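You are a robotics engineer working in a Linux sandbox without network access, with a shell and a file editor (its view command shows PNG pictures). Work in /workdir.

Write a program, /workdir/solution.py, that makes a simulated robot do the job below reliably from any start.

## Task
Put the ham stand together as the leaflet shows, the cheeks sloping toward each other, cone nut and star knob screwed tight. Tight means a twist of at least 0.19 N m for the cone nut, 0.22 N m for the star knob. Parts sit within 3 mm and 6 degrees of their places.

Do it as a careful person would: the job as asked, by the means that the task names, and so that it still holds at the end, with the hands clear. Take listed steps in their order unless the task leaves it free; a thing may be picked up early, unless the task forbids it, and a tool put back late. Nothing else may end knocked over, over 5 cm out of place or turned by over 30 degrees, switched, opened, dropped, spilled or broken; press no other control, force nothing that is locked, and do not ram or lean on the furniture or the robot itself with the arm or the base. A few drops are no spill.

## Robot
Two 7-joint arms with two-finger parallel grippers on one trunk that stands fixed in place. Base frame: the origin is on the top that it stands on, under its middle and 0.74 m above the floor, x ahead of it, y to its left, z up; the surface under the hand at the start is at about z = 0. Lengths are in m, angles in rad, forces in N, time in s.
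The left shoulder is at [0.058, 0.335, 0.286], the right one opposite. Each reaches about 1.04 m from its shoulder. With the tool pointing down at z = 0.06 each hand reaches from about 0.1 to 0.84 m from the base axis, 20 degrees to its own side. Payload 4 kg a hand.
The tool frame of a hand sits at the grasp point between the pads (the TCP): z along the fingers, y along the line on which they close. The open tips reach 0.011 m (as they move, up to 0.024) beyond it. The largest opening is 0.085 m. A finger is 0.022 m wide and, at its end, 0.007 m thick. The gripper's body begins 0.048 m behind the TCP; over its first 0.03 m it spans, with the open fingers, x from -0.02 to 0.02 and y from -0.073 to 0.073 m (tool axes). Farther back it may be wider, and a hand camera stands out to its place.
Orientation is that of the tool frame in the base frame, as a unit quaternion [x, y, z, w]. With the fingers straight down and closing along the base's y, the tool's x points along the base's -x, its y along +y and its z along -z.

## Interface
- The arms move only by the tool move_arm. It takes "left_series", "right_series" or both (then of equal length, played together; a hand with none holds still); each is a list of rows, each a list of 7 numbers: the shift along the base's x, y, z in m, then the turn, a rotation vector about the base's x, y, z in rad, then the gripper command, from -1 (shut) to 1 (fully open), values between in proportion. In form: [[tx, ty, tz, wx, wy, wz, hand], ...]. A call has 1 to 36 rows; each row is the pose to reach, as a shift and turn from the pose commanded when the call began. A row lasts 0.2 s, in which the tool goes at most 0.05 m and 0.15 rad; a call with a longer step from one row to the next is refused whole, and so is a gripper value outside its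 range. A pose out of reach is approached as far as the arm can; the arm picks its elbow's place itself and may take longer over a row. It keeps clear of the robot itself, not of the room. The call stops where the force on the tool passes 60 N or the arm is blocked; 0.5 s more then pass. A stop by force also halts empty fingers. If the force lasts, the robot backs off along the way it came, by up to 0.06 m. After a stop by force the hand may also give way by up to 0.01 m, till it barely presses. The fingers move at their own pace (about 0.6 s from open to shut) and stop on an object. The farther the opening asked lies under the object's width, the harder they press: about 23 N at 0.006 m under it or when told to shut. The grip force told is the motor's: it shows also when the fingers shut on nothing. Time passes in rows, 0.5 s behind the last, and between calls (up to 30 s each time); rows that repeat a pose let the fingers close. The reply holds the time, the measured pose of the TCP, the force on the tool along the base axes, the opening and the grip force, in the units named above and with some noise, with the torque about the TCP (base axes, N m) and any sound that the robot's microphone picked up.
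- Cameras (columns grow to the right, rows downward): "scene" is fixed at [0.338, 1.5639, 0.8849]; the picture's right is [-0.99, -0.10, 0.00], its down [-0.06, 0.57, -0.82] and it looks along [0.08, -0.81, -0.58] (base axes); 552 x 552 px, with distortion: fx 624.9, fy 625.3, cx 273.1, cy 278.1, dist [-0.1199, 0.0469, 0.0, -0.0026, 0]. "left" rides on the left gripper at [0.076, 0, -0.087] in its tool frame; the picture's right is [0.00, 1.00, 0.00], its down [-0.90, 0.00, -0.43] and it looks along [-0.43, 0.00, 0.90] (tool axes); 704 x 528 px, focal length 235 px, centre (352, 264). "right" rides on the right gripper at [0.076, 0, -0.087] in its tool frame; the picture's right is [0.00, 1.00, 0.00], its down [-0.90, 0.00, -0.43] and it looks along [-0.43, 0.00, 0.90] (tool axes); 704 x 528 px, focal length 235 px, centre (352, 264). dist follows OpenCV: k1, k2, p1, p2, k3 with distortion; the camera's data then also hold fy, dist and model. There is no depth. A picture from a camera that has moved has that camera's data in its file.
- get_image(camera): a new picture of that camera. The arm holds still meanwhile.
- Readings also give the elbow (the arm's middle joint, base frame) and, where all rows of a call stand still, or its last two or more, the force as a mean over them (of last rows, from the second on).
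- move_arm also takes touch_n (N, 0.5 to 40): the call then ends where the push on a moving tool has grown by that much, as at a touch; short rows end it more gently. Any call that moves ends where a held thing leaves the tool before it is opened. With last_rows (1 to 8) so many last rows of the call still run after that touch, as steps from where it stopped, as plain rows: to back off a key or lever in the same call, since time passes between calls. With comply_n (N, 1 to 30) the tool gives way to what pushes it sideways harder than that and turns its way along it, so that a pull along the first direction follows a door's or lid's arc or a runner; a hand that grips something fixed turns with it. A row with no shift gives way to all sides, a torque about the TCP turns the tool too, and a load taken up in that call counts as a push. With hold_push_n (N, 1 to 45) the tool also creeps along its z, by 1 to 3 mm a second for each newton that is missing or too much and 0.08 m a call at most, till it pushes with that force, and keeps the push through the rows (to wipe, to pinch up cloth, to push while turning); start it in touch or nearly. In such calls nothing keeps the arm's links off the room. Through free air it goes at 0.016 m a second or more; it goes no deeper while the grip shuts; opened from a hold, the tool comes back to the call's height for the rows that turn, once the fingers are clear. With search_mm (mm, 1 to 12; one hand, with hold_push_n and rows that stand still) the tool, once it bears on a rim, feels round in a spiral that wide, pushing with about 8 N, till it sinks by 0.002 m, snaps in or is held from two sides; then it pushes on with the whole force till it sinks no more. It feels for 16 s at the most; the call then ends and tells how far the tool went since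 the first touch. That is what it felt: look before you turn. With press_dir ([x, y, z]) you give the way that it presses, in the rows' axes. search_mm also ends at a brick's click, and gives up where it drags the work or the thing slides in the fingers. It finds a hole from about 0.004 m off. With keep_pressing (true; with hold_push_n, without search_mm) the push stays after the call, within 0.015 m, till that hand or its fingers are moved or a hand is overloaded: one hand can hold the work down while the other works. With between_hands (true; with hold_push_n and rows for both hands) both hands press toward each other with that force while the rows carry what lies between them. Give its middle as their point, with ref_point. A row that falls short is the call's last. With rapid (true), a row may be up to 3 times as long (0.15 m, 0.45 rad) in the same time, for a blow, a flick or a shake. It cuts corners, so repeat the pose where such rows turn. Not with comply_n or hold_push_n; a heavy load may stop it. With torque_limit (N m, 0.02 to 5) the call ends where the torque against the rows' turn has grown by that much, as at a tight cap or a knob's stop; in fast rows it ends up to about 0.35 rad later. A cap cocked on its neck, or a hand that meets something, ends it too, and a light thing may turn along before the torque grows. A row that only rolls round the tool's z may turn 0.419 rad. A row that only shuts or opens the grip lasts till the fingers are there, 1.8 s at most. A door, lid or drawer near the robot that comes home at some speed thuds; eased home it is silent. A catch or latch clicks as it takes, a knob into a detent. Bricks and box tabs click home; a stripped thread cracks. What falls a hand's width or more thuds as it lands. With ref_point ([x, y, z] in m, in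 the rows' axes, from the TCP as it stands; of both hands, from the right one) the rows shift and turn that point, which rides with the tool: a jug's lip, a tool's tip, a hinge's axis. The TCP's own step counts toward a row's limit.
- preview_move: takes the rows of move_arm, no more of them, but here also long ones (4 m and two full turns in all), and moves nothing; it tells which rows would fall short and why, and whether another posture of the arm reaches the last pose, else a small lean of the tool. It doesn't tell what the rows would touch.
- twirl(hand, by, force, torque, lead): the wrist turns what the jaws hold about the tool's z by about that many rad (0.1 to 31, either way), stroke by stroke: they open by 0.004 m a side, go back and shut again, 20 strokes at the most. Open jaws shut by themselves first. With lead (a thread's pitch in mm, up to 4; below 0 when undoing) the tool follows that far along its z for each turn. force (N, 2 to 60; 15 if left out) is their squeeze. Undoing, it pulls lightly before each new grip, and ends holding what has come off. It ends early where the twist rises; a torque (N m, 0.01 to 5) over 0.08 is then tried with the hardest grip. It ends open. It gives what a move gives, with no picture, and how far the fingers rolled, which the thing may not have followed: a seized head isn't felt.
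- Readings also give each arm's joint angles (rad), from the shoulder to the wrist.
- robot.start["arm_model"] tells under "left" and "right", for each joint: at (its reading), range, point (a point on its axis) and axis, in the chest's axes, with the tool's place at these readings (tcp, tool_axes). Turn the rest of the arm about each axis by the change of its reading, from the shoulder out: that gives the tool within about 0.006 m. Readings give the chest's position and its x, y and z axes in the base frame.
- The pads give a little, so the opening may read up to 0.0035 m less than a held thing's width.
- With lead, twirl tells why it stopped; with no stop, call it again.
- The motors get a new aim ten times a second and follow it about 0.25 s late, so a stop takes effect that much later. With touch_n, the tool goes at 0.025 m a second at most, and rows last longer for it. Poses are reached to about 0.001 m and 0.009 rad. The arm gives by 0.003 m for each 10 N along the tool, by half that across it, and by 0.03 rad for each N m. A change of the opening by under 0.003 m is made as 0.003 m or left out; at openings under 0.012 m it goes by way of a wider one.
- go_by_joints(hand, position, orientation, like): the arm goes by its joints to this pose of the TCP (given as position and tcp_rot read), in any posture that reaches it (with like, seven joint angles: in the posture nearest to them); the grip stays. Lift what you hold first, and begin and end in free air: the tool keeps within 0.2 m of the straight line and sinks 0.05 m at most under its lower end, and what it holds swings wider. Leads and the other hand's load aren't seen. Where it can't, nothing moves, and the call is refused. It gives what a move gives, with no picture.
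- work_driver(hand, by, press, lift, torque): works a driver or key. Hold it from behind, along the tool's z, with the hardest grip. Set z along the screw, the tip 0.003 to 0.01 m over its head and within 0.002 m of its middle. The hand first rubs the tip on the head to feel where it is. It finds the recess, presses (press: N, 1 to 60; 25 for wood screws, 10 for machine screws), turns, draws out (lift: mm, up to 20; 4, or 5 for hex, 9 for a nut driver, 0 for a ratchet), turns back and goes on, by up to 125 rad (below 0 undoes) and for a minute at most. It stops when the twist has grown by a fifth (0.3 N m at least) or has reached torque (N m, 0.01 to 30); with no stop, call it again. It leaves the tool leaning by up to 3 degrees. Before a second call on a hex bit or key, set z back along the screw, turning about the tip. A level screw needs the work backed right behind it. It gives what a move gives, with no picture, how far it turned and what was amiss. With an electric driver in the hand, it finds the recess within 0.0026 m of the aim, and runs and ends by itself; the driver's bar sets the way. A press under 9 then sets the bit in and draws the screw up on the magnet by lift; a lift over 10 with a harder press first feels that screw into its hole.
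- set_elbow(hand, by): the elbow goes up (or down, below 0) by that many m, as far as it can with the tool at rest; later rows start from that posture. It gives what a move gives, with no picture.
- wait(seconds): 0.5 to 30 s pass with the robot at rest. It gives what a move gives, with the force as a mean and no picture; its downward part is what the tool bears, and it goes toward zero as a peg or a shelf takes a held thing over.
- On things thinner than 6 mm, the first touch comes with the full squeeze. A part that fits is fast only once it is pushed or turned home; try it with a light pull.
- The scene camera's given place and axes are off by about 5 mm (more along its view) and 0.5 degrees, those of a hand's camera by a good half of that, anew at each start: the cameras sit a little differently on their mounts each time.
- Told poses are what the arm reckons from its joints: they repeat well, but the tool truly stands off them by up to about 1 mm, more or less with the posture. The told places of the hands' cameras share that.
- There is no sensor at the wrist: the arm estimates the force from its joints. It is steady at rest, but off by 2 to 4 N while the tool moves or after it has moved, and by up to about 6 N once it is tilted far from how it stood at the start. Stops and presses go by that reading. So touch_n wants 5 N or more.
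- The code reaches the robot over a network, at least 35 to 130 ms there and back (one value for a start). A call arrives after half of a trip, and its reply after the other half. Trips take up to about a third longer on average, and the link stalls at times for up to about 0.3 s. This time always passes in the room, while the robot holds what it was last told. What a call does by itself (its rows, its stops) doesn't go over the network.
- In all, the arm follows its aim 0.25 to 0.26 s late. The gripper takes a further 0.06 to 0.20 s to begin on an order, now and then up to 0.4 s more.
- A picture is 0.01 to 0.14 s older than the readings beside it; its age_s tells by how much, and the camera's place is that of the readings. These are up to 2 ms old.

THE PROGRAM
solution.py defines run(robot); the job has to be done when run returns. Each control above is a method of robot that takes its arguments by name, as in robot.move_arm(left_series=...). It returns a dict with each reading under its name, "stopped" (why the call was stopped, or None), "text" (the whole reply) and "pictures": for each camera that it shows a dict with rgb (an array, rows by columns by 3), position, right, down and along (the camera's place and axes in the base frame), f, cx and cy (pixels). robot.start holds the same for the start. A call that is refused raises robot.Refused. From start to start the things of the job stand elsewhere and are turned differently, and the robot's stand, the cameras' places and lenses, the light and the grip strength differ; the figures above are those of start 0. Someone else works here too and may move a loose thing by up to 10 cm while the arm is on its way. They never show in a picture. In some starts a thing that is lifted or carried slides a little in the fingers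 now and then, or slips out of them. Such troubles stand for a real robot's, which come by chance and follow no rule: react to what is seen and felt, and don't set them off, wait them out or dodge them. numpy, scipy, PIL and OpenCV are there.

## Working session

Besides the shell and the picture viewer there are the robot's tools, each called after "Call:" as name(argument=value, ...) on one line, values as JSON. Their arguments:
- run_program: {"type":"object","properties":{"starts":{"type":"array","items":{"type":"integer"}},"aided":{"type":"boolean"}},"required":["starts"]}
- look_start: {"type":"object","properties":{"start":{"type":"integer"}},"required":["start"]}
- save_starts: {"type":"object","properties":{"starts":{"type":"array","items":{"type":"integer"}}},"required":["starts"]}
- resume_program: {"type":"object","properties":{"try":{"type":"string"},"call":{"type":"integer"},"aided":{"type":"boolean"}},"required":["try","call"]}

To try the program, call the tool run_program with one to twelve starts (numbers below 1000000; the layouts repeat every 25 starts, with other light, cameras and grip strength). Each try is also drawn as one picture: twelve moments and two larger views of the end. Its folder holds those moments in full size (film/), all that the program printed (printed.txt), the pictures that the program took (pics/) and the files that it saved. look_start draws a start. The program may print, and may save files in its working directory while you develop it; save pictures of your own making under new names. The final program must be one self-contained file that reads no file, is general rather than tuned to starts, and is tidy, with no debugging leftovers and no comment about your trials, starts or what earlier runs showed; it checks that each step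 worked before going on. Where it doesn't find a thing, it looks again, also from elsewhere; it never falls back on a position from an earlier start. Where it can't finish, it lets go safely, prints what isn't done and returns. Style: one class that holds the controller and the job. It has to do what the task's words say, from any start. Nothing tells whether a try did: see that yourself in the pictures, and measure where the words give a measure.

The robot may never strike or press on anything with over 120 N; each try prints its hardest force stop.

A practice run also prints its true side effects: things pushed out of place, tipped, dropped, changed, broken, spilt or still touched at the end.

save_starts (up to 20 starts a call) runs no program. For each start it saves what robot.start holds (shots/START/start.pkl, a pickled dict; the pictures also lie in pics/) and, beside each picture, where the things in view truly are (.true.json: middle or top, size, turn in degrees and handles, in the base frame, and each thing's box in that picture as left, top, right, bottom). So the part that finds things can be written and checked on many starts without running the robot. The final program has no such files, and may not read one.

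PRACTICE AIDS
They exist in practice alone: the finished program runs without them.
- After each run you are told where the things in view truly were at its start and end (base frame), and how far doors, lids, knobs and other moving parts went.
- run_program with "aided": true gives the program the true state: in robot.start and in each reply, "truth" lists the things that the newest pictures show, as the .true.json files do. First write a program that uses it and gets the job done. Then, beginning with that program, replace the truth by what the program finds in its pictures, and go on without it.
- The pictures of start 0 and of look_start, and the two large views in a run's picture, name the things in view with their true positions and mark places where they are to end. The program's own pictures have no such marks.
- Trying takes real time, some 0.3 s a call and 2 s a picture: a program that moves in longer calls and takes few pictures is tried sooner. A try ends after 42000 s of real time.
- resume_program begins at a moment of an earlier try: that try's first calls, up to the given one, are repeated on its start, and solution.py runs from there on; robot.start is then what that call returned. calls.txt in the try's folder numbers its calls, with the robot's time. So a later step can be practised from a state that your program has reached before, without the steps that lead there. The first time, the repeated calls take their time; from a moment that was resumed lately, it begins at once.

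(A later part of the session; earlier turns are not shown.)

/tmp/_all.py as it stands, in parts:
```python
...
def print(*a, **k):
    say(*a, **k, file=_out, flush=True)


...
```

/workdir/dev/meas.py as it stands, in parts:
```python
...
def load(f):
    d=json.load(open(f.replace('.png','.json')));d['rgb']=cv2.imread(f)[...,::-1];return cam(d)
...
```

```bash
cd /workdir && cat dev/src/h_job.py
```

```text
    # ------------------------------------------------------------ taking and putting down

    def pick(self, thing, plan):
        """Takes a thing and lifts it clear."""
        hand, grip = plan.hand, plan.grip
        self.require(np.isfinite(plan.cost), f"no hand can get at the {thing.name}")
        self.take_turn(hand)
        self.threads.pop(thing.name, None)
        thing.place = expected = thing.place @ plan.twin
        self.tried_grips.append(expected @ grip.tool)
        self.set_jaws(hand, max(grip.opening, 0.06))
        self.require(self.travel(hand, expected @ grip.tool @ pose(-STAND_OFF * Z)), f"the {thing.name} is out of reach")
        seen = self.track(thing, [self.look(hand)])
        shift, turn, _ = misfit(thing.kind, thing.place, expected)
        self.require(seen and length(shift) < 0.012 and turn < 0.2, f"the {thing.name} is not where it was seen")
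        tool = thing.place @ grip.tool
        self.set_jaws(hand, grip.opening)
        self.glide(hand, tool @ pose(-0.06 * Z))
        self.require(not self.glide(hand, tool, touch_n=10), f"the way to the {thing.name} is blocked")
        self.set_jaws(hand, 0)
        fits = abs(self.opening(hand) - grip.width) < 0.006 or grip.cost > REGRIP_COST
        self.require(fits and self.opening(hand) > EMPTY, f"the grip missed the {thing.name}")
        self.loads[hand] = Record(thing=thing, width=self.opening(hand) + 0.001, place=inverse(grip.held), grip=grip)
        self.glide(hand, pose(0.045 * Z) @ tool, 0.008, rest=1)

    def measure_load(self, hand):
        """Measures how the thing lies in the fingers now. Returns the view."""
        load, view = self.loads[hand], self.look(hand)
        as_taken = self.tool(hand) @ inverse(load.grip.held)
        place, merit = self.regain(load.thing, [view], SLIDING, GRIPPED, self.tool(hand), [as_taken])
        if merit < LIKELY:
            other, its_merit = self.regain(load.thing, [view], SLIPPING, GRIPPED, self.tool(hand))
            if its_merit > merit + 0.08:
                place, merit = other, its_merit
        self.require(merit > DOUBTFUL, f"the {load.thing.name} can't be made out in the fingers")
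        load.place, load.thing.place = inverse(self.tool(hand)) @ place, place
        view.held[load.thing.name] = place
        return view

    def handiest(self, hand, places, costs):
        """Among places for the carried thing, the one that is cheapest when the way there is counted too."""
        self.require(np.isfinite(costs).any(), f"there is no way to put the {self.loads[hand].thing.name} there")
        best = np.argsort(costs)[:24]
        tools = (self.tool(hand), *places[best] @ inverse(self.loads[hand].place))
        polar = np.array([to_polar(self.shoulders[hand], tool) for tool in tools])
        return best[np.argmin(costs[best] + 0.5 * polar_span(polar[1:] - polar[0]))]

    def let_go(self, hand):
        """Opens the fingers a little and draws the hand back along them."""
        self.loads[hand] = None
        self.set_jaws(hand, max(self.jaws[hand], self.opening(hand) + RELEASE))
        self.glide(hand, self.tool(hand) @ pose(-STAND_OFF * Z), 0.01, rest=1)

    def lower(self, hand, depth):
        """Lets the hand sink till what it carries touches. Tells whether it did."""
        return bool(self.nudge(hand, -depth * Z, 0.002, touch_n=6))

    def set_down(self, hand, step):
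        """Lays the carried thing on the table: in the way that is best for the next grip, or else tipped on to another side."""
        load, thing = self.loads[hand], self.loads[hand].thing
        stops, rest, _ = self.stops(thing, step)
        rest = rest.clip(None, 70) - rest.min(initial=70)
        for tip, cost in ((0.6, 30), (-0.6, 30), (0, 35)):
            tipped = spin(tip, self.tool(hand)[:3, 0]) @ pose(-middle_of(thing.kind, thing.place)) @ thing.place
            tipped = pose(-lowest(thing.kind, tipped) * Z) @ tipped
            others = [pose(spot) @ turn @ tipped for spot in self.free_spots(thing) for turn in folds(12)]
            stops, rest = np.vstack([stops, others]), np.append(rest, np.full(len(others), cost))
        costs = (self.load_costs(hand, stops) + rest[:, None]).ravel()
        hovers = pose(0.03 * Z) @ (stops[:, None] @ thing.kind.twins).reshape(-1, 4, 4)
        for _ in range(5):
            hover = hovers[self.handiest(hand, hovers, costs)]
            if arrived := self.travel(hand, hover @ inverse(load.place)):
                break
            costs[apart(hover, hovers) < 0.1] = np.inf
        self.require(arrived, "the way to a free spot is blocked")
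        with contextlib.suppress(RuntimeError):
            self.measure_load(hand)
        if apart(thing.place, hover) > 0.005:
            self.travel(hand, hover @ inverse(load.place))
        self.lower(hand, lowest(thing.kind, thing.place) + 0.025)
        self.let_go(hand)

    # ------------------------------------------------------------ putting parts together

    def vantage(self, hand, tool, mouth):
        """A pose beside the given one, from which the camera sees the mouth of a seat past the carried thing."""
        load = self.loads[hand]
        shifts = MM * lathe((0, 25), (20, 20), (40, 20), (60, 20), count=8)
        tools = pose(shifts) @ tool
        *gaps, slack = self.room(hand, tools, self.body(hand), self.obstacles(hand))
        covered = [hidden(mouth + MM * lathe((10, 0), (22, 0), count=12), (each @ CAMERA)[:3, 3],
                          [(each @ load.place, load.thing.kind.model, 0.002), (each, hand_screens(load.width), 0.002)]).mean()
                   for each in tools]
        return tools[np.argmin(covered + 6 * length(shifts) + 2 * (np.min(gaps, axis=0) < 0.006) + 2 * (slack < 0.05))]

    def line_up(self, hand, step):
        """Brings the carried thing right over its seat, after seeing both in one picture. Returns the seat."""
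        load, thing, parent = self.loads[hand], self.loads[hand].thing, self.things[step.parent]
        lift = pose((step.travel + HOVER) * Z)
        for _ in range(4):
            costs = self.load_costs(hand, self.passage(step)).max(axis=0)
            twin = thing.kind.twins[self.handiest(hand, self.seat(step) @ thing.kind.twins, costs)]
            planned = lift @ self.seat(step) @ twin @ inverse(load.place)
            self.require(self.travel(hand, self.vantage(hand, planned, carry(self.seat(step), step.mouth[None]))),
                         f"the {thing.name} can't be carried to its place")
            self.require(self.track(parent, [self.measure_load(hand)]), f"the {parent.name} is not where it was")
            seat, measured = self.seat(step) @ twin, load.place
            seat = seat @ spin(thing.kind.round * turn_between(seat, thing.place)[2])
            if apart(lift @ seat @ inverse(measured), planned) < 0.008:
                self.glide(hand, lift @ seat @ inverse(measured), 0.008, rest=1)
                self.measure_load(hand)
                if length(load.place[:3, 3] - measured[:3, 3]) < 0.002:
                    load.place = measured
                    return seat
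        raise RuntimeError(f"the {thing.name} doesn't stay still in the fingers")

    def tap(self, hand, seat, spot):
        """Lowers the carried thing till it touches, at a spot beside its seat. Returns where it came to rest."""
        load = self.loads[hand]
        height = (load.thing.place - seat)[2, 3]
        self.glide(hand, pose(spot + height * Z) @ seat @ inverse(load.place), rest=1)
        aside = (load.thing.place - seat)[:3, 3] * (1, 1, 0)
        self.lower(hand, height + 0.005)
        return aside, (load.thing.place - seat)[2, 3]

    def feel_in(self, hand, step, seat):
        """Taps the carried thing down where its seat most likely is, then beside that, till it goes in.

        The jaws centre a thing between them, so the doubt is greatest along their faces.
        """
        grid = MM * np.reshape(np.mgrid[-4:4:25j, -7:7:43j, 0:1], (3, -1)).T
        jaws = spin(heading(self.tool(hand)[:3, 1]))
        spots, belief = carry(jaws, grid), 1 / (1 + length(grid / (0.0013, 0.0019, 1)) ** 2) ** 2
        catches = np.exp(-(length(grid[:, None] - grid) / CATCH) ** 4)
        misses, drop = [], 0.0015 if step.thread else 0.004
        for count in range(24):
            beside = step.thread and not count
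            aside, height = self.tap(hand, seat, 0.007 * jaws[:3, 0] if beside else spots[np.argmax(catches @ belief)])
            if not beside and (height < step.rim - 0.008 or misses and height < np.median(misses) - drop):
                return
            self.require(count or height < step.travel + 0.007, f"the {step.name} touches something above its seat")
            misses.append(height)
            belief *= 1 - 0.9 * np.exp(-(length(spots - aside) / CATCH) ** 4)
            self.nudge(hand, max(0.005, step.rim + 0.002 - height) * Z)
        raise RuntimeError(f"the {step.name} doesn't go in")

    def insert(self, hand, step):
        """Puts the carried thing into its seat and lets go once it is seen there.

        A screwed part is let go as soon as it has dropped on to its thread: lifted again, it would take its bolt along.
        """
        thing = self.loads[hand].thing
        seat = self.line_up(hand, step)
        self.feel_in(hand, step, seat)
        if step.thread:
            self.threads[step.name] = "started"
        else:
            if (thing.place - seat)[2, 3] > 0.002:
                self.nudge(hand, -((thing.place - seat)[2, 3] + 0.004) * Z, 0.001, touch_n=12)
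            with contextlib.suppress(RuntimeError):
                self.measure_load(hand)
            shift, turn = misfit(thing.kind, thing.place, seat)[:2]
            self.require(length(shift[:2]) < 0.008 and turn < 0.25 and shift[2] < step.rim - 0.004,
                         f"the {thing.name} did not go in")
        self.let_go(hand)

    def reach_round(self, thing, step, plan):
        """Brings the open fingers down round a screwed part."""
        hand, parent = plan.hand, self.things[step.parent]
        tool = inverse(parent.place) @ plan.tool
        self.require(np.isfinite(plan.cost), f"no hand can get at the {thing.name}")
        self.take_turn(hand)
        self.set_jaws(hand, 0.06)
        self.require(self.travel(hand, parent.place @ tool @ pose(-0.05 * Z)), f"the {thing.name} is out of reach")
        self.require(self.track(parent, [self.look(hand)]), f"the {parent.name} is not where it was")
        self.set_jaws(hand, plan.grip.opening)
        self.require(not self.glide(hand, parent.place @ tool, touch_n=10), f"the way to the {thing.name} is blocked")

    def tighten(self, thing, step, plan):
        """Grips a screwed part from above and turns it till the twist has risen."""
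        self.reach_round(thing, step, plan)
        self.threads[step.name] = "started"
        self.threads[step.name] = "tight" if self.twirl(plan.hand, step.thread, plan.height) else "turned in vain"
        self.let_go(plan.hand)

    def twirl(self, hand, thread, height):
        """Screws what is between the fingers down by its height. Tells whether the twist rose well over what makes it tight.

        A rise counts once it is felt again, or once the fingers have rolled for more than the thread's length.
        """
        start, rolled, rises, least = self.tool(hand)[:3, 3], 0.0, 0, thread.tight + 0.04
        for call in range(11):
            self.order("twirl", hand=hand, by=8, lead=thread.pitch, force=60 if rises else 20,
                       torque=thread.firm if call < 9 else least)
            self.jaws[hand] = self.opening(hand)
            self.require(self.opening(hand) > 0.02, "the fingers came off the part")
            slipped = re.search(r"at about ([\d.]+) N m", self.state["text"])
            rises += "rose to the torque" in self.state["text"] or bool(slipped and float(slipped[1]) >= least)
            rolled += self.state["fingers rolled"]
            if rises + (rolled > 45) >= 2:
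                return True
            sunk = min(height, thread.pitch * MM * rolled / (2 * np.pi))
            self.nudge(hand, start - sunk * Z - self.tool(hand)[:3, 3], rest=1)
        return False

    def lean(self):
        """Measures how far the star knob stands from the spot right over the post's socket."""
        board, knob = self.things["board"], self.things[KNOB.name]
        views = self.locate(knob)
        self.require(self.track(board, views) and self.track(knob, views), "the post's lean can't be made out")
        return length((knob.place - board.place @ POST.seat)[:2, 3])

    def push_post(self):
        """With one finger on the star knob, pushes the post away from the hoof rest as far as it goes, and eases off slowly."""
        board, knob = self.things["board"], self.things[KNOB.name]
        away = board.place[:3, 0]
        plan = self.plan_from_above(knob, KNOB, lambda tools, strains: strains + 20 * (1 - np.abs(tools[:, :3, 1] @ away)))
        self.reach_round(knob, KNOB, plan)
        back = (board.place @ POST.seat - self.seat(KNOB))[:3, 3] * (1, 1, 0)
        middle = pose(back) @ self.tool(plan.hand)
        self.nudge(plan.hand, back + ((plan.grip.opening - plan.grip.width) / 2 + 0.009) * away, 0.001, touch_n=6)
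        self.glide(plan.hand, middle, 0.001, rest=1)
        self.glide(plan.hand, middle @ pose(-STAND_OFF * Z), 0.01)
        for step in STEPS[-3:]:
            self.things[step.name].place = pose(back) @ self.things[step.name].place

    def straighten(self):
        """The hoof rest's weight tips the post in the play of its socket; with its tenon on the far wall it stands upright."""
        while self.pushes < 4:
            self.pushes += 1
            self.push_post()
            if self.lean() < 0.0025:
                return
        print("The post may still lean in its socket.")

    # ------------------------------------------------------------ the job

    def inspect(self, thing, step):
        """Finds a thing. Tells whether it is in line with its seat, and whether it is down in that too."""
        parent, views = self.things[step.parent], self.locate(thing)
        if length(misfit(thing.kind, thing.place, self.seat(step))[0]) < 0.04 and not self.track(parent, views):
            self.locate(parent)
        shift, turn, twin = misfit(thing.kind, thing.place, self.seat(step))
        thing.place = thing.place @ inverse(twin)
        leeway = 2.5 if step.thread or step.name in self.built else 1
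        in_line = length(shift[:2]) < 0.003 * leeway and turn < 0.1 * leeway and shift[2] < step.rim + 0.003
        return in_line, in_line and shift[2] < (0.0045 if step.name in self.built else 0.0027)

    def review(self, doubted=()):
        """Looks over the work, and finds anew what is doubted and whatever is no longer where it was."""
        board = self.things["board"]
        self.set_jaws(self.working, FULL_OPENING)
        view = self.view_of(self.working, board.place[:3, 3], 0.42)

        def gone(thing, least):
            views = self.among([view], thing, True)
            return thing.name in doubted or likeness(thing.kind, thing.place[None], views, 0.002, benefit=1) < least

        if gone(board, 0.8):
            self.locate(board)
        for step in STEPS:
            if gone(self.things[step.name], PLAIN) and not self.inspect(self.things[step.name], step)[1]:
                self.built.pop(step.name, None)

    def recover(self, step):
        """Frees the working hand after a trouble: it lays down what it carries and draws back."""
        hand = self.working
        with contextlib.suppress(*self.troubles):
            if self.loads[hand]:
                self.glide(hand, pose(0.04 * Z) @ self.tool(hand), 0.008, rest=1)
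                with contextlib.suppress(RuntimeError):
                    self.measure_load(hand)
                return self.set_down(hand, step)
        with contextlib.suppress(*self.troubles):
            if self.loads[hand]:
                self.lower(hand, 0.3)
        self.let_go(hand)

    def shift(self, thing, step, plan):
        """Moves a thing to a free spot on the table."""
        self.pick(thing, plan)
        with contextlib.suppress(RuntimeError):
            self.measure_load(plan.hand)
        self.set_down(plan.hand, step)

    def clear_way(self, thing, step, planner):
        """Moves aside the loose part that keeps the hands from a thing."""
        loose = [other for other in STEPS if other is not step and other.name not in self.built]
        for other in sorted(loose, key=lambda other: length((self.things[other.name].place - thing.place)[:2, 3]))[:3]:
            blocker = self.things.pop(other.name)
            helps = np.isfinite(planner(thing, step).cost)
            self.things[other.name] = blocker
            if helps:
                self.locate(blocker)
                self.shift(blocker, other, self.plan(blocker, other))
                return self.locate(blocker)
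        raise RuntimeError(f"no hand can get at the {thing.name}")

    def advance(self, step):
        """Looks how far a step has got, and does what comes next in it."""
        thing = self.things[step.name]
        in_line, down = self.inspect(thing, step)
        if down and (not step.thread or self.threads.get(step.name) == "tight"):
            if step is STEPS[-1]:
                self.straighten()
            seat = self.seat(step)
            thing.place = seat @ spin(thing.kind.round * turn_between(seat, thing.place)[2])
            self.built[step.name] = thing
            return self.review()
        on_thread = step.thread and (down or in_line and self.threads.get(step.name) != "turned in vain")
        planner = self.plan_turning if on_thread else self.plan
        plan = planner(thing, step)
        if not np.isfinite(plan.cost):
            self.clear_way(thing, step, planner)
        elif on_thread:
            self.tighten(thing, step, plan)
        elif plan.direct:
            self.pick(thing, plan)
            self.measure_load(plan.hand)
            self.insert(plan.hand, step)
        else:
            self.shift(thing, step, plan)

    def assemble(self):
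        """Works at the first step of the leaflet that is not done, till all are."""
        tries = {step.name: 18 for step in STEPS}
        while step := next((step for step in STEPS if step.name not in self.built), None):
            self.require(tries[step.name] > 0, f"the {step.name} could not be put in its place")
            tries[step.name] -= 1
            try:
                self.advance(step)
            except self.troubles as trouble:
                print(f"{step.name}: {trouble}; trying again")
                tries[step.name] -= 6 * isinstance(trouble, LookupError)
                with contextlib.suppress(*self.troubles):
                    self.recover(step)
                    self.review(("board", step.parent))

    def work(self):
        try:
            self.survey()
            self.assemble()
        except self.troubles as trouble:
            print(f"Stopped: {trouble}")
        for hand in HANDS:
            with contextlib.suppress(*self.troubles):
                self.park(hand)
        missing = [step.name for step in STEPS if step.name not in self.built]
        print("Not done: " + ", ".join(missing) if missing else "The ham stand is put together.")


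def run(robot):
    HamStand(robot).work()
```

```bash
cd /workdir && ls runs/038_start248/pics | head -60 | tr '\n' ' '; ls runs/038_start248/pics | wc -l; cat dev/mont.py; cat dev/aid.py | head -80; cat dev/slips.py | head -40
```

```text
000_left.json 000_left.png 000_right.json 000_right.png 000_scene.json 000_scene.png 017_right.json 017_right.png 022_right.json 022_right.png 027_right.json 027_right.png 032_right.json 032_right.png 038_right.json 038_right.png 045_right.json 045_right.png 050_right.json 050_right.png 057_right.json 057_right.png 063_right.json 063_right.png 066_right.json 066_right.png 073_right.json 073_right.png 080_right.json 080_right.png 086_right.json 086_right.png 092_right.json 092_right.png 098_right.json 098_right.png 105_right.json 105_right.png 108_right.json 108_right.png 111_right.json 111_right.png 117_right.json 117_right.png 125_right.json 125_right.png 131_right.json 131_right.png 136_right.json 136_right.png 140_right.json 140_right.png 146_right.json 146_right.png 152_right.json 152_right.png 159_right.json 159_right.png 165_right.json 165_right.png 294
import sys,cv2,numpy as np
def mont(ims,cols,w=None):
    if w: ims=[cv2.resize(i,(w,int(i.shape[0]*w/i.shape[1])),interpolation=cv2.INTER_AREA) for i in ims]
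    h=max(i.shape[0] for i in ims);W=max(i.shape[1] for i in ims)
    rows=(len(ims)+cols-1)//cols
    o=np.zeros((rows*h,cols*W,3),np.uint8)
    for k,i in enumerate(ims):
        o[k//cols*h:k//cols*h+i.shape[0],k%cols*W:k%cols*W+i.shape[1]]=i
    return o
if __name__=='__main__':
    out=sys.argv[1];cols=int(sys.argv[2]);w=int(sys.argv[3])
    ims=[]
    for f in sys.argv[4:]:
        i=cv2.imread(f); 
        if w: i=cv2.resize(i,(w,int(i.shape[0]*w/i.shape[1])),interpolation=cv2.INTER_AREA if w<i.shape[1] else cv2.INTER_CUBIC)
        cv2.putText(i,f[-28:],(3,14),0,0.45,(0,255,255),1); ims.append(i)
    cv2.imwrite(out,mont(ims,cols))


# ================================================================ development only
import pickle, time, traceback
np.set_printoptions(precision=4, suppress=True, linewidth=200)
TRUE_KINDS = {"ham stand board": "board", "stand post": "post", "stand arm": "arm", "hoof rest": "hoof", "side cheek": "cheek",
              "steel dish": "dish", "cone nut": "nut", "star knob": "knob", "cheek holder": "holder", "parts block": "block", "leaflet": "leaflet"}


def true_place(t):
    k = TRUE_KINDS[t["name"]]
    K = KINDS[k]
    yaw = np.radians(t["yaw"] + (180 if k == "cheek" else 0))
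    if k == "nut" and t["tilt"] > 45:
        return pose((*t["centre"][:2], 0), (0, 0, yaw)) @ K.rests[1]
    if k == "leaflet":
        return pose((*t["centre"][:2], 0), (0, 0, yaw))
    p = pose(t["centre"], (0, 0, yaw)) @ pose(-K.middle)
    if abs(p[2, 3]) < .0015: p[2, 3] = 0
    return p


def brief(T):
    return f"{T[:3,3].round(4)} z{T[:3,2].round(3)} yaw {np.degrees(heading(T[:3,0])):.2f}"


def overlay(pairs, view, size=420, pad=14, whole=False):
    P = []
    for model, place in pairs:
        e = visible_edges(model, place, view, 2.0)
        P.append(project(view, carry(inverse(eye_of(view)) @ place, e.points))[0])
    px = P[0]
    if not len(px) or whole: px = np.array([[0, 0], view.rgb.shape[1::-1]])
    c = (px.min(0) + px.max(0)) / 2; s = size / ((px.max(0) - px.min(0)).max() + 2 * pad)
    M = np.array([[s, 0, size / 2 - s * c[0]], [0, s, size / 2 - s * c[1]]])
    im = cv2.warpAffine(np.ascontiguousarray(view.rgb[..., ::-1]), M, (size, size), flags=cv2.INTER_CUBIC)
    for px, col in zip(P, [(0, 255, 0), (255, 0, 255), (0, 255, 255)] * 9):
        for p in px * s + M[:, 2]: cv2.circle(im, (int(p[0] * 16), int(p[1] * 16)), 12, col, -1, cv2.LINE_AA, 4)
    return im


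SHOTS, LAST_FIT, _fit = [], [], fit


def fit(*a, **k):
    LAST_FIT.append(_fit(*a, **k)); del LAST_FIT[:-20]; return LAST_FIT[-1]


_out = open("log.txt", "w") if __name__ == "<run_path>" else None
say = print


def print(*a, **k):
    say(*a, **k, file=_out, flush=True)


def mm(v):
    return "[" + " ".join(f"{1000 * x:.1f}" for x in v) + "]"


class Dev(HamStand):
    loud = False

    def __init__(self, robot):
        super().__init__(robot)
        self.calls, self.pics, self.truth, self.mishaps = 0, [], {}, []
        self.note_truth()

    def note_truth(self):
        for t in self.state.get("truth") or []:
            k = TRUE_KINDS.get(t["name"])
            if k == "cheek":
                old = [n for n in self.truth if n.startswith("cheek")]
                d = [np.linalg.norm(np.subtract(self.truth[n]["centre"], t["centre"])) for n in old]
                k = old[int(np.argmin(d))] if old and (min(d) < .02 or len(old) == 2) else "cheek" + str(len(old))
            if k: self.truth[k] = t

    def from_truth(self):
        names = dict(zip(["dish", "nut", "cheek0", "cheek1", "post", "arm", "knob", "hoof"], [s.name for s in STEPS]))
        for n, t in self.truth.items():
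import glob,re,collections,sys
C=collections.defaultdict(lambda:[0,0]);S=collections.defaultdict(lambda:[0,0])
for f in sorted(sum((glob.glob(f'/workdir/runs/0{r}*/log.txt') for r in sys.argv[1:]),[])):
    key=None
    for l in open(f):
        if m:=re.match(r'   plan (.*?) (left|right) cost ([\d.]+) direct (\w+) grip (\[.*?\]) z(\[.*?\]) w([\d.]+)',l):
            key=(m[1].split()[-1],round(float(m[7])*1000),round(float(m[6][1:-1].split()[2]),1));C[key][0]+=1;S[f.split('/')[-2]][0]+=1
        if 'TROUBLE' in l and ('slipped out' in l or 'slid' in l) and key: C[key][1]+=1;S[f.split('/')[-2]][1]+=1
for k in sorted(C): print(k,C[k],end='; ')
print();print({k[-3:]:v[1] for k,v in S.items()})
```

View /workdir/runs/038_start257/film.png

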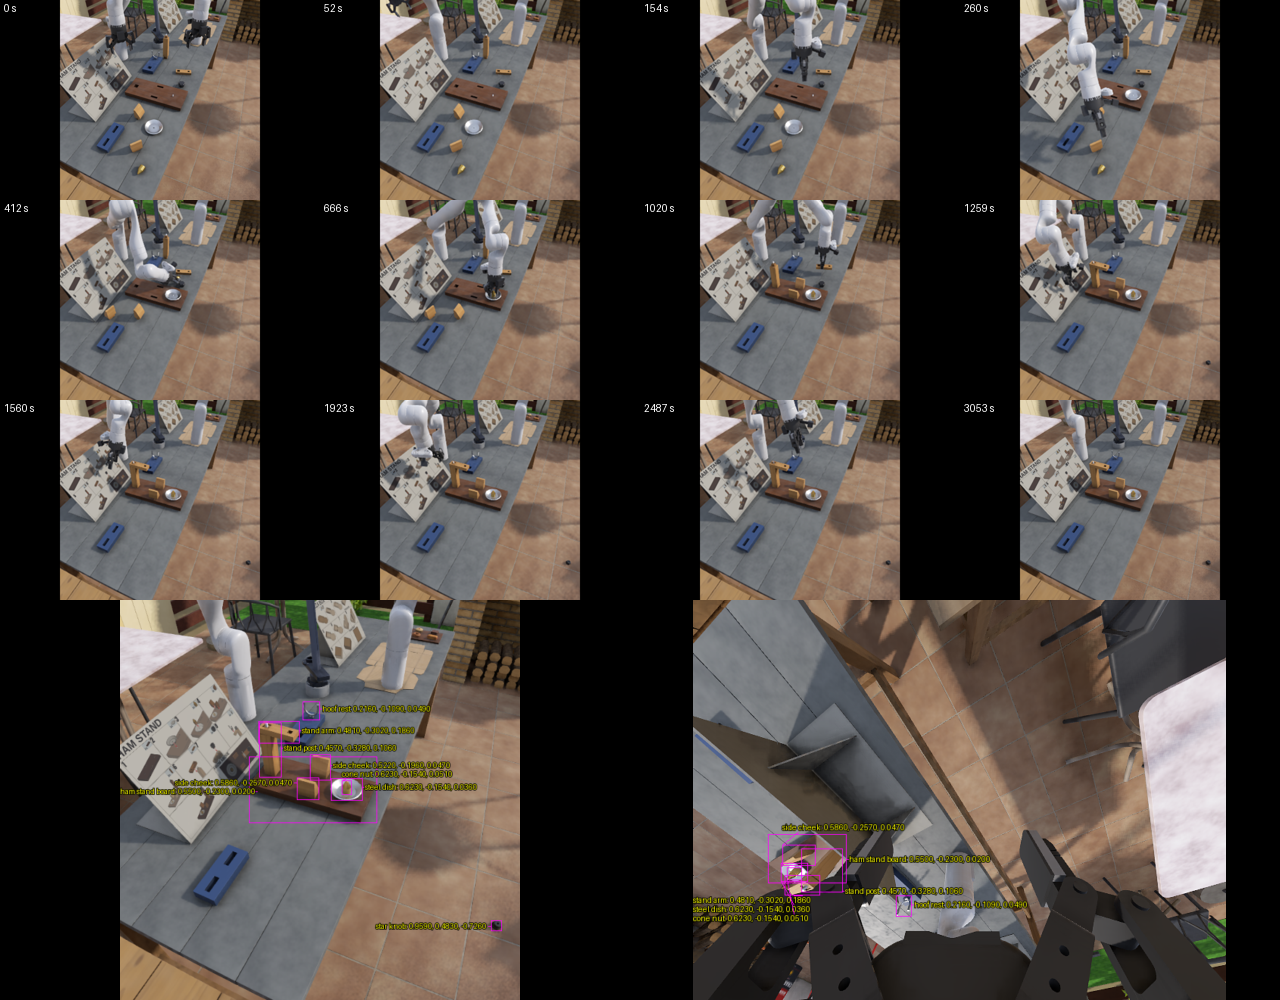

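```bash
cd /workdir && cat dev/src/g_planning.py
```

```text
    # ------------------------------------------------------------ choosing grips

    def strain(self, hand, thing, tools, openings, least=CLEAR):
        """What it costs to bring the open hand round a thing at these poses and back; infinite where it can't be."""
        costs, obstacles = np.full(tools.shape[:-2], np.inf), self.obstacles(hand, [thing.name])
        within = (tools[..., 2, 3] - 0.1 * tools[..., 2, 2] > 0.05) & (posture(self.shoulders[hand], tools).slack > 0)
        for opening in np.unique(openings):
            able = np.flatnonzero(within & np.equal(openings, opening))
            for batch in np.array_split(able, len(able) // 1000 + 1):
                poses = tools.reshape(-1, 4, 4)[batch]
                closing_in = self.room(hand, poses, swept(hand_balls(opening)), obstacles)
                standing_off = self.room(hand, poses @ pose(-STAND_OFF * Z), hand_balls(FULL_OPENING), obstacles)
                gaps, arm_gaps, slack = np.stack([closing_in, standing_off], axis=1)
                strain = 2 * (1 - slack).clip(0) ** 2 + 150 * (0.008 - gaps).clip(0) + 400 * (0.008 - arm_gaps).clip(0)
                strain += LAST_RESORT * (arm_gaps < CLEAR) + 0.5 * (hand != self.working)
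                costs.flat[batch] = np.where((gaps > least) & (arm_gaps > GRAZING) & (slack > 0), strain, np.inf).max(axis=0)
        for tried in self.tried_grips:
            near = length(tools[..., :3, 3] - tried[:3, 3]) < 0.02
            costs[near] += 1.5 * (dot(tools[near][:, :3, 1:3], tried[:3, 1:3]).sum(axis=1) > 1.98)
        return costs

    def grip_costs(self, hand, thing, grips, places, putting=False, least=CLEAR):
        """For each place, look-alike turn and grip of a thing, the cost of taking it there or of putting it there."""
        tools = np.array([grip.held if putting else grip.tool for grip in grips])
        tools = pose(0.004 * putting * Z) @ places[..., None, None, :, :] @ thing.kind.twins[:, None] @ tools
        openings = [grip.width + RELEASE if putting else grip.opening for grip in grips]
        costs = self.strain(hand, thing, tools, openings, least)
        # A camera that hangs under the hand faces the thing squarely, and can't see it tip in the fingers.
        return costs + 8 * putting * (-tools[..., 2, 0]).clip(0)

    def seat(self, step):
        """Where a step's part belongs. The seat stands upright, whatever play its parent has."""
        seat = self.things[step.parent].place @ step.seat
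        return righted(seat, seat[:3, 2], carry(seat, step.mouth[None])[0])

    def passage(self, step):
        """The lowest and the highest place that a step's part passes on its way in."""
        return pose(np.outer((-0.002, step.travel + HOVER), Z)) @ self.seat(step)

    def seat_costs(self, hand, thing, grips, step):
        """For each look-alike turn and grip of a thing, the cost of seating it."""
        return self.grip_costs(hand, thing, grips, self.passage(step), True).max(axis=0) + [grip.cost for grip in grips]

    def load_costs(self, hand, places):
        """For each place and look-alike turn of the carried thing, the cost of putting it there as it is held now."""
        load = self.loads[hand]
        grip = Record(held=inverse(load.place), width=load.width)
        return self.grip_costs(hand, load.thing, [grip], places, True, GRAZING)[..., 0]

    def free_spots(self, thing):
        """Places on the table with room round them, between the parts, where a thing can be set down."""
        others = [other for other in self.things.values() if other is not thing]
        corners = np.array([other.place[:2, 3] for other in self.things.values()] + [(0.3, 0)])
        spots = np.reshape(np.meshgrid(np.arange(0.2, 0.75, 0.03), np.arange(-0.7, 0.7, 0.03), 0.02), (3, -1)).T
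        edges = ConvexHull(corners).equations
        spots = spots[(spots[:, :2] @ edges[:, :2].T + edges[:, 2]).max(axis=1) < 0]
        gaps = np.min([clearance(spots[:, None] + Z, 0, [obstacle(pose(Z) @ other.place, other.kind.bulk)], 0.12)
                       for other in others], axis=0)
        reach = np.min([np.abs(length(spots - shoulder * (1, 1, 0)) - 0.48) for shoulder in self.shoulders.values()], axis=0)
        merit, chosen = gaps - 0.2 * reach, []
        while len(chosen) < 6 and np.isfinite(merit).any():
            chosen.append(spots[merit.argmax()] * (1, 1, 0))
            merit[length(spots - spots[merit.argmax()]) < 0.08] = -np.inf
        return np.array(chosen)

    def stops(self, thing, step):
        """Poses in which a thing can lie on free spots, the cost of getting it from each one to its seat,
        and for each hand and grip the cost of going by way of the best stop."""
        kind, turns = thing.kind, spin(np.arange(12) * np.pi / 6)
        stops = np.array([pose(spot) @ turn @ rest for spot in self.free_spots(thing) for rest in kind.rests
                          for turn in turns[:1 if kind.round and abs(rest[2, 2]) > 0.99 else 12]])
        corners = carry(stops, kind.outline[::len(kind.outline) // 60 + 1]) + 0.02 * Z
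        stops = stops[clearance(corners, 0, self.obstacles(self.working, [thing.name])) > 0.01]
        puts, takes = (np.array([self.grip_costs(hand, thing, kind.grips, stops, putting).min(axis=1) for hand in HANDS])
                       for putting in (True, False))
        onward = seats = np.array([self.seat_costs(hand, thing, kind.grips, step).min(axis=0) for hand in HANDS])
        for _ in range(3):
            rest = REGRIP_COST + (takes + onward[:, None]).min(axis=(0, 2))
            by_stop = (puts + rest[:, None]).min(axis=1, initial=np.inf) + [0.3 * grip.cost for grip in kind.grips]
            onward = np.minimum(seats, by_stop)
        return stops, rest, by_stop

    def rough_grips(self, thing):
        """Grips with the jaws level, for a thing that leans or is hard to reach. They only serve to move it."""
        lean, bearing, roll = np.reshape(np.meshgrid(np.arange(6) * 0.25, np.arange(12) * np.pi / 6,
                                                     np.arange(24) * np.pi / 12), (3, -1))
        axes = spin(bearing) @ spin(lean, Y) @ spin(roll - bearing) @ spin(np.pi, X)
        axes = axes[np.abs(axes[:, 2, 1]) < 0.3]
        found = []
        for heart, back in itertools.product(carry(thing.place, thing.kind.hearts), (0.012, 0.018)):
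            tools = inverse(thing.place) @ pose(heart) @ axes
            local = carry(inverse(tools), thing.kind.outline)
            between = (np.abs(local[..., 0]) < 0.016) & (local[..., 2] < 0.03 - back)
            low, high = (np.where(between, side * local[..., 1], 0).max(axis=1) for side in (-1, 1))
            palm = (np.abs(local[..., 0]) < 0.06) & (np.abs(local[..., 1]) < 0.05) & (local[..., 2] < -0.035 - back)
            for index in np.flatnonzero((low + high < 0.076) & (low + high > 0.008) & ~palm.any(axis=1)):
                tool, width = tools[index] @ pose((0, (high - low)[index] / 2, -back)), (low + high)[index].round(3)
                found.append(Record(tool=tool, held=tool, width=width, opening=min(width.round(2) + 0.014, FULL_OPENING),
                                    cost=3 * REGRIP_COST + 60 * width + 100 * back))
        return found

    def plan(self, thing, step):
        """The best hand and grip for a thing: to take it straight to its seat, or else to a stop on the table."""
        grips = thing.kind.grips
        picks = np.array([self.grip_costs(hand, thing, grips, thing.place) for hand in HANDS])
        onward = np.array([self.seat_costs(hand, thing, grips, step).min(axis=0) for hand in HANDS])
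        direct = np.isfinite(onward)
        if (picks + onward[:, None]).min() > REGRIP_COST:
            by_stop = self.stops(thing, step)[2]
            direct, onward = onward < by_stop, np.minimum(onward, by_stop)
        costs = picks + onward[:, None]
        if costs.min() > LAST_RESORT and (rough := self.rough_grips(thing)):
            tools = thing.place @ np.array([grip.tool for grip in rough])
            rough_costs = np.array([[self.strain(hand, thing, tools, [grip.opening for grip in rough])] for hand in HANDS])
            rough_costs += [grip.cost for grip in rough]
            if rough_costs.min() < costs.min():
                grips, costs, direct = rough, rough_costs, np.zeros((2, len(rough)), bool)
        hand, twin, grip = np.unravel_index(costs.argmin(), costs.shape)
        return Record(cost=costs.min(), hand=HANDS[hand], twin=thing.kind.twins[twin], grip=grips[grip],
                      direct=direct[hand, grip])

    def plan_from_above(self, thing, step, judge):
        """The best hand and pose for the open fingers round a screwed part, upright if that can be.

        judge gives the costs of poses all round the part, from those poses and their strains.
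        """
        grip, height, options = thing.kind.grips[0], max((thing.place - self.seat(step))[2, 3], 0), []
        upright = self.seat(step) @ folds(24) @ grip.tool
        pads = pose(carry(upright[0], (fingertip(grip.width) - 0.006) * Z[None])[0])
        for hand, lean in itertools.product(HANDS, np.radians([0, 2, 4, 5, 6, 7, 8, 9, 10, 12])):
            across = np.cross(unit((pads[:3, 3] - self.shoulders[hand]) * (1, 1, 0)), Z)
            tools = pads @ spin(lean, across) @ inverse(pads) @ upright
            costs = judge(tools, self.strain(hand, thing, tools, grip.opening)) + 30 * lean
            options.append(Record(cost=costs.min(), hand=hand, grip=grip, height=height,
                                  tool=pose(height * Z) @ tools[costs.argmin()]))
        return min(options, key=lambda option: option.cost)

    def plan_turning(self, thing, step):
        """The best hand and pose for turning a screwed part, with room for a whole stroke."""
        return self.plan_from_above(thing, step, lambda _, strains: ndimage.maximum_filter1d(strains, 11, mode="wrap"))
```

```bash
cd /workdir && python3 - <<'E'
import json,glob,numpy as np
for run,lo,hi in (('038_start248',105,290),('038_start257',395,520)):
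    print(run)
    for f in sorted(glob.glob(f'runs/{run}/pics/*.json'),key=lambda f:int(f.split('/')[-1].split('_')[0])):
        n=int(f.split('/')[-1].split('_')[0])
        if lo<=n<=hi:
            j=json.load(open(f)); print(f.split('/')[-1][:-5],np.round(j['position'],2),end=' | ')
    print()
E
head -3 runs/038_start257/calls.txt; awk '$2>1020 && $2<1260' runs/038_start257/calls.txt | awk '{printf "%s:%s:%s ",$1,$2,substr($4,1,4)}'
```

```text
038_start248
105_right [ 0.8  -0.57  0.14] | 108_right [ 0.66 -0.5   0.15] | 111_right [ 0.67 -0.52  0.13] | 117_right [ 0.67 -0.52  0.11] | 125_right [ 0.63 -0.4   0.24] | 131_right [ 0.52 -0.45  0.22] | 136_right [ 0.51 -0.4   0.41] | 140_right [ 0.72 -0.54  0.2 ] | 146_right [ 0.72 -0.44  0.18] | 152_right [ 0.69 -0.59  0.2 ] | 159_right [ 0.69 -0.59  0.16] | 165_right [ 0.41 -0.17  0.15] | 174_right [ 0.41 -0.13  0.2 ] | 180_right [ 0.41 -0.02  0.18] | 187_right [ 0.59 -0.1   0.09] | 193_right [ 0.53 -0.1   0.08] | 201_right [ 0.59 -0.33  0.41] | 205_right [ 0.57 -0.33  0.34] | 211_right [ 0.39 -0.26  0.31] | 216_right [ 0.5  -0.04  0.19] | 224_right [ 0.61 -0.1   0.19] | 230_right [ 0.68 -0.04  0.16] | 234_right [ 0.68 -0.35  0.15] | 240_right [0.47 0.06 0.32] | 245_right [ 0.55 -0.18  0.25] | 252_right [ 0.49 -0.06  0.12] | 259_right [ 0.69 -0.35  0.09] | 265_right [ 0.66 -0.3   0.08] | 273_right [ 0.59 -0.33  0.41] | 278_right [ 0.57 -0.33  0.34] | 283_right [ 0.4  -0.26  0.31] | 288_right [ 0.62 -0.3   0.21] | 
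038_start257
396_right [ 0.62 -0.43  0.22] | 402_right [ 0.62 -0.43  0.18] | 408_right [ 0.63 -0.3   0.19] | 410_right [ 0.64 -0.31  0.17] | 414_right [ 0.64 -0.31  0.14] | 420_right [ 0.62 -0.26  0.25] | 426_right [ 0.51 -0.21  0.23] | 430_right [ 0.55 -0.16  0.41] | 435_right [ 0.16 -0.02  0.35] | 440_right [ 0.3  -0.02  0.32] | 445_right [0.24 0.04 0.32] | 451_right [0.24 0.04 0.29] | 455_right [ 0.48 -0.35  0.3 ] | 457_right [ 0.52 -0.38  0.28] | 466_right [ 0.52 -0.38  0.25] | 474_right [ 0.46 -0.36  0.35] | 478_right [ 0.46 -0.22  0.33] | 482_right [ 0.55 -0.17  0.41] | 487_right [0.42 0.05 0.22] | 493_right [ 0.42 -0.07  0.2 ] | 500_right [0.45 0.08 0.19] | 507_right [0.45 0.08 0.16] | 511_right [ 0.46 -0.26  0.35] | 513_right [ 0.52 -0.26  0.33] | 516_right [ 0.52 -0.26  0.29] | 
1 1.6 s move_arm
2 4.4 s move_arm
3 6.0 s move_arm
458:1021.4:set_ 459:1025.0:move 460:1026.0:move 461:1026.1:get_ 462:1029.3:move 463:1029.4:get_ 464:1031.3:move 465:1036.0:move 466:1036.1:get_ 467:1037.8:move 468:1040.8:move 469:1042.2:move 470:1044.0:move 471:1045.0:move 472:1045.0:get_ 473:1048.7:move 474:1052.1:move 475:1053.1:move 476:1053.1:get_ 477:1055.0:move 478:1057.2:move 479:1058.2:move 480:1058.2:get_ 481:1059.7:move 482:1062.7:move 483:1063.7:move 484:1063.8:get_ 485:1067.4:move 486:1070.8:move 487:1072.6:set_ 488:1073.6:move 489:1073.7:get_ 490:1076.0:move 491:1077.8:move 492:1078.8:move 493:1078.8:get_ 494:1080.3:move 495:1081.7:move 496:1084.8:move 497:1086.9:move 498:1089.3:move 499:1089.4:get_ 500:1092.2:move 501:1093.8:move 502:1096.8:move 503:1098.3:move 504:1100.1:move 505:1101.1:move 506:1101.2:get_ 507:1102.4:move 508:1103.9:move 509:1104.8:move 510:1104.9:get_ 511:1108.6:move 512:1112.2:move 513:1113.7:set_ 514:1114.7:move 515:1114.7:get_ 516:1116.8:move 517:1118.4:move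 518:1119.8:set_ 519:1120.8:move 520:1120.8:get_ 521:1124.5:move 522:1127.9:move 523:1129.6:set_ 524:1130.6:move 525:1130.7:get_ 526:1132.6:move 527:1135.5:move 528:1136.5:move 529:1136.5:get_ 530:1137.5:set_ 531:1141.3:move 532:1144.8:move 533:1146.8:set_ 534:1147.7:move 535:1147.8:get_ 536:1151.2:move 537:1155.1:move 538:1158.7:move 539:1160.3:set_ 540:1164.1:move 541:1165.3:set_ 542:1166.2:move 543:1166.3:get_ 544:1169.8:move 545:1173.0:move 546:1174.0:move 547:1174.0:get_ 548:1179.3:move 549:1181.5:move 550:1183.7:move 551:1184.7:move 552:1184.8:get_ 553:1187.1:move 554:1188.0:move 555:1188.1:get_ 556:1194.6:move 557:1198.2:move 558:1199.2:move 559:1199.2:get_ 560:1206.2:move 561:1209.4:move 562:1210.4:move 563:1210.5:get_ 564:1217.7:move 565:1221.6:move 566:1225.4:move 567:1227.4:set_ 568:1231.0:move 569:1232.1:set_ 570:1233.1:move 571:1233.1:get_ 572:1234.4:set_ 573:1237.5:move 574:1240.4:move 575:1241.8:set_ 576:1244.5:move 577:1246.6:set_ 578:1247.5:move 579:1247.6:get_ 580:1256.9:move 581:1258.7:move 582:1259.7:move 583:1259.8:get_ 
```

```bash
cd /workdir && rm -f v/a.png v/b.png && P=runs/038_start248/pics && python3 dev/mont.py v/a.png 4 400 $P/{159,165,174,180,187,193,205,216,224,230,234,245}_right.png && ls runs/038_start257/pics/5[2-9]*.png | tr '\n' ' ' && P=runs/038_start257/pics && python3 dev/mont.py v/b.png 4 400 $(ls $P/5[2-9]*_right.png | head -12)
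```

```text
runs/038_start257/pics/522_right.png runs/038_start257/pics/526_right.png runs/038_start257/pics/530_right.png runs/038_start257/pics/534_right.png runs/038_start257/pics/540_right.png runs/038_start257/pics/544_right.png runs/038_start257/pics/550_right.png runs/038_start257/pics/557_right.png runs/038_start257/pics/561_right.png runs/038_start257/pics/566_right.png runs/038_start257/pics/571_right.png runs/038_start257/pics/577_right.png runs/038_start257/pics/581_right.png runs/038_start257/pics/587_right.png runs/038_start257/pics/595_right.png runs/038_start257/pics/599_right.png 
```

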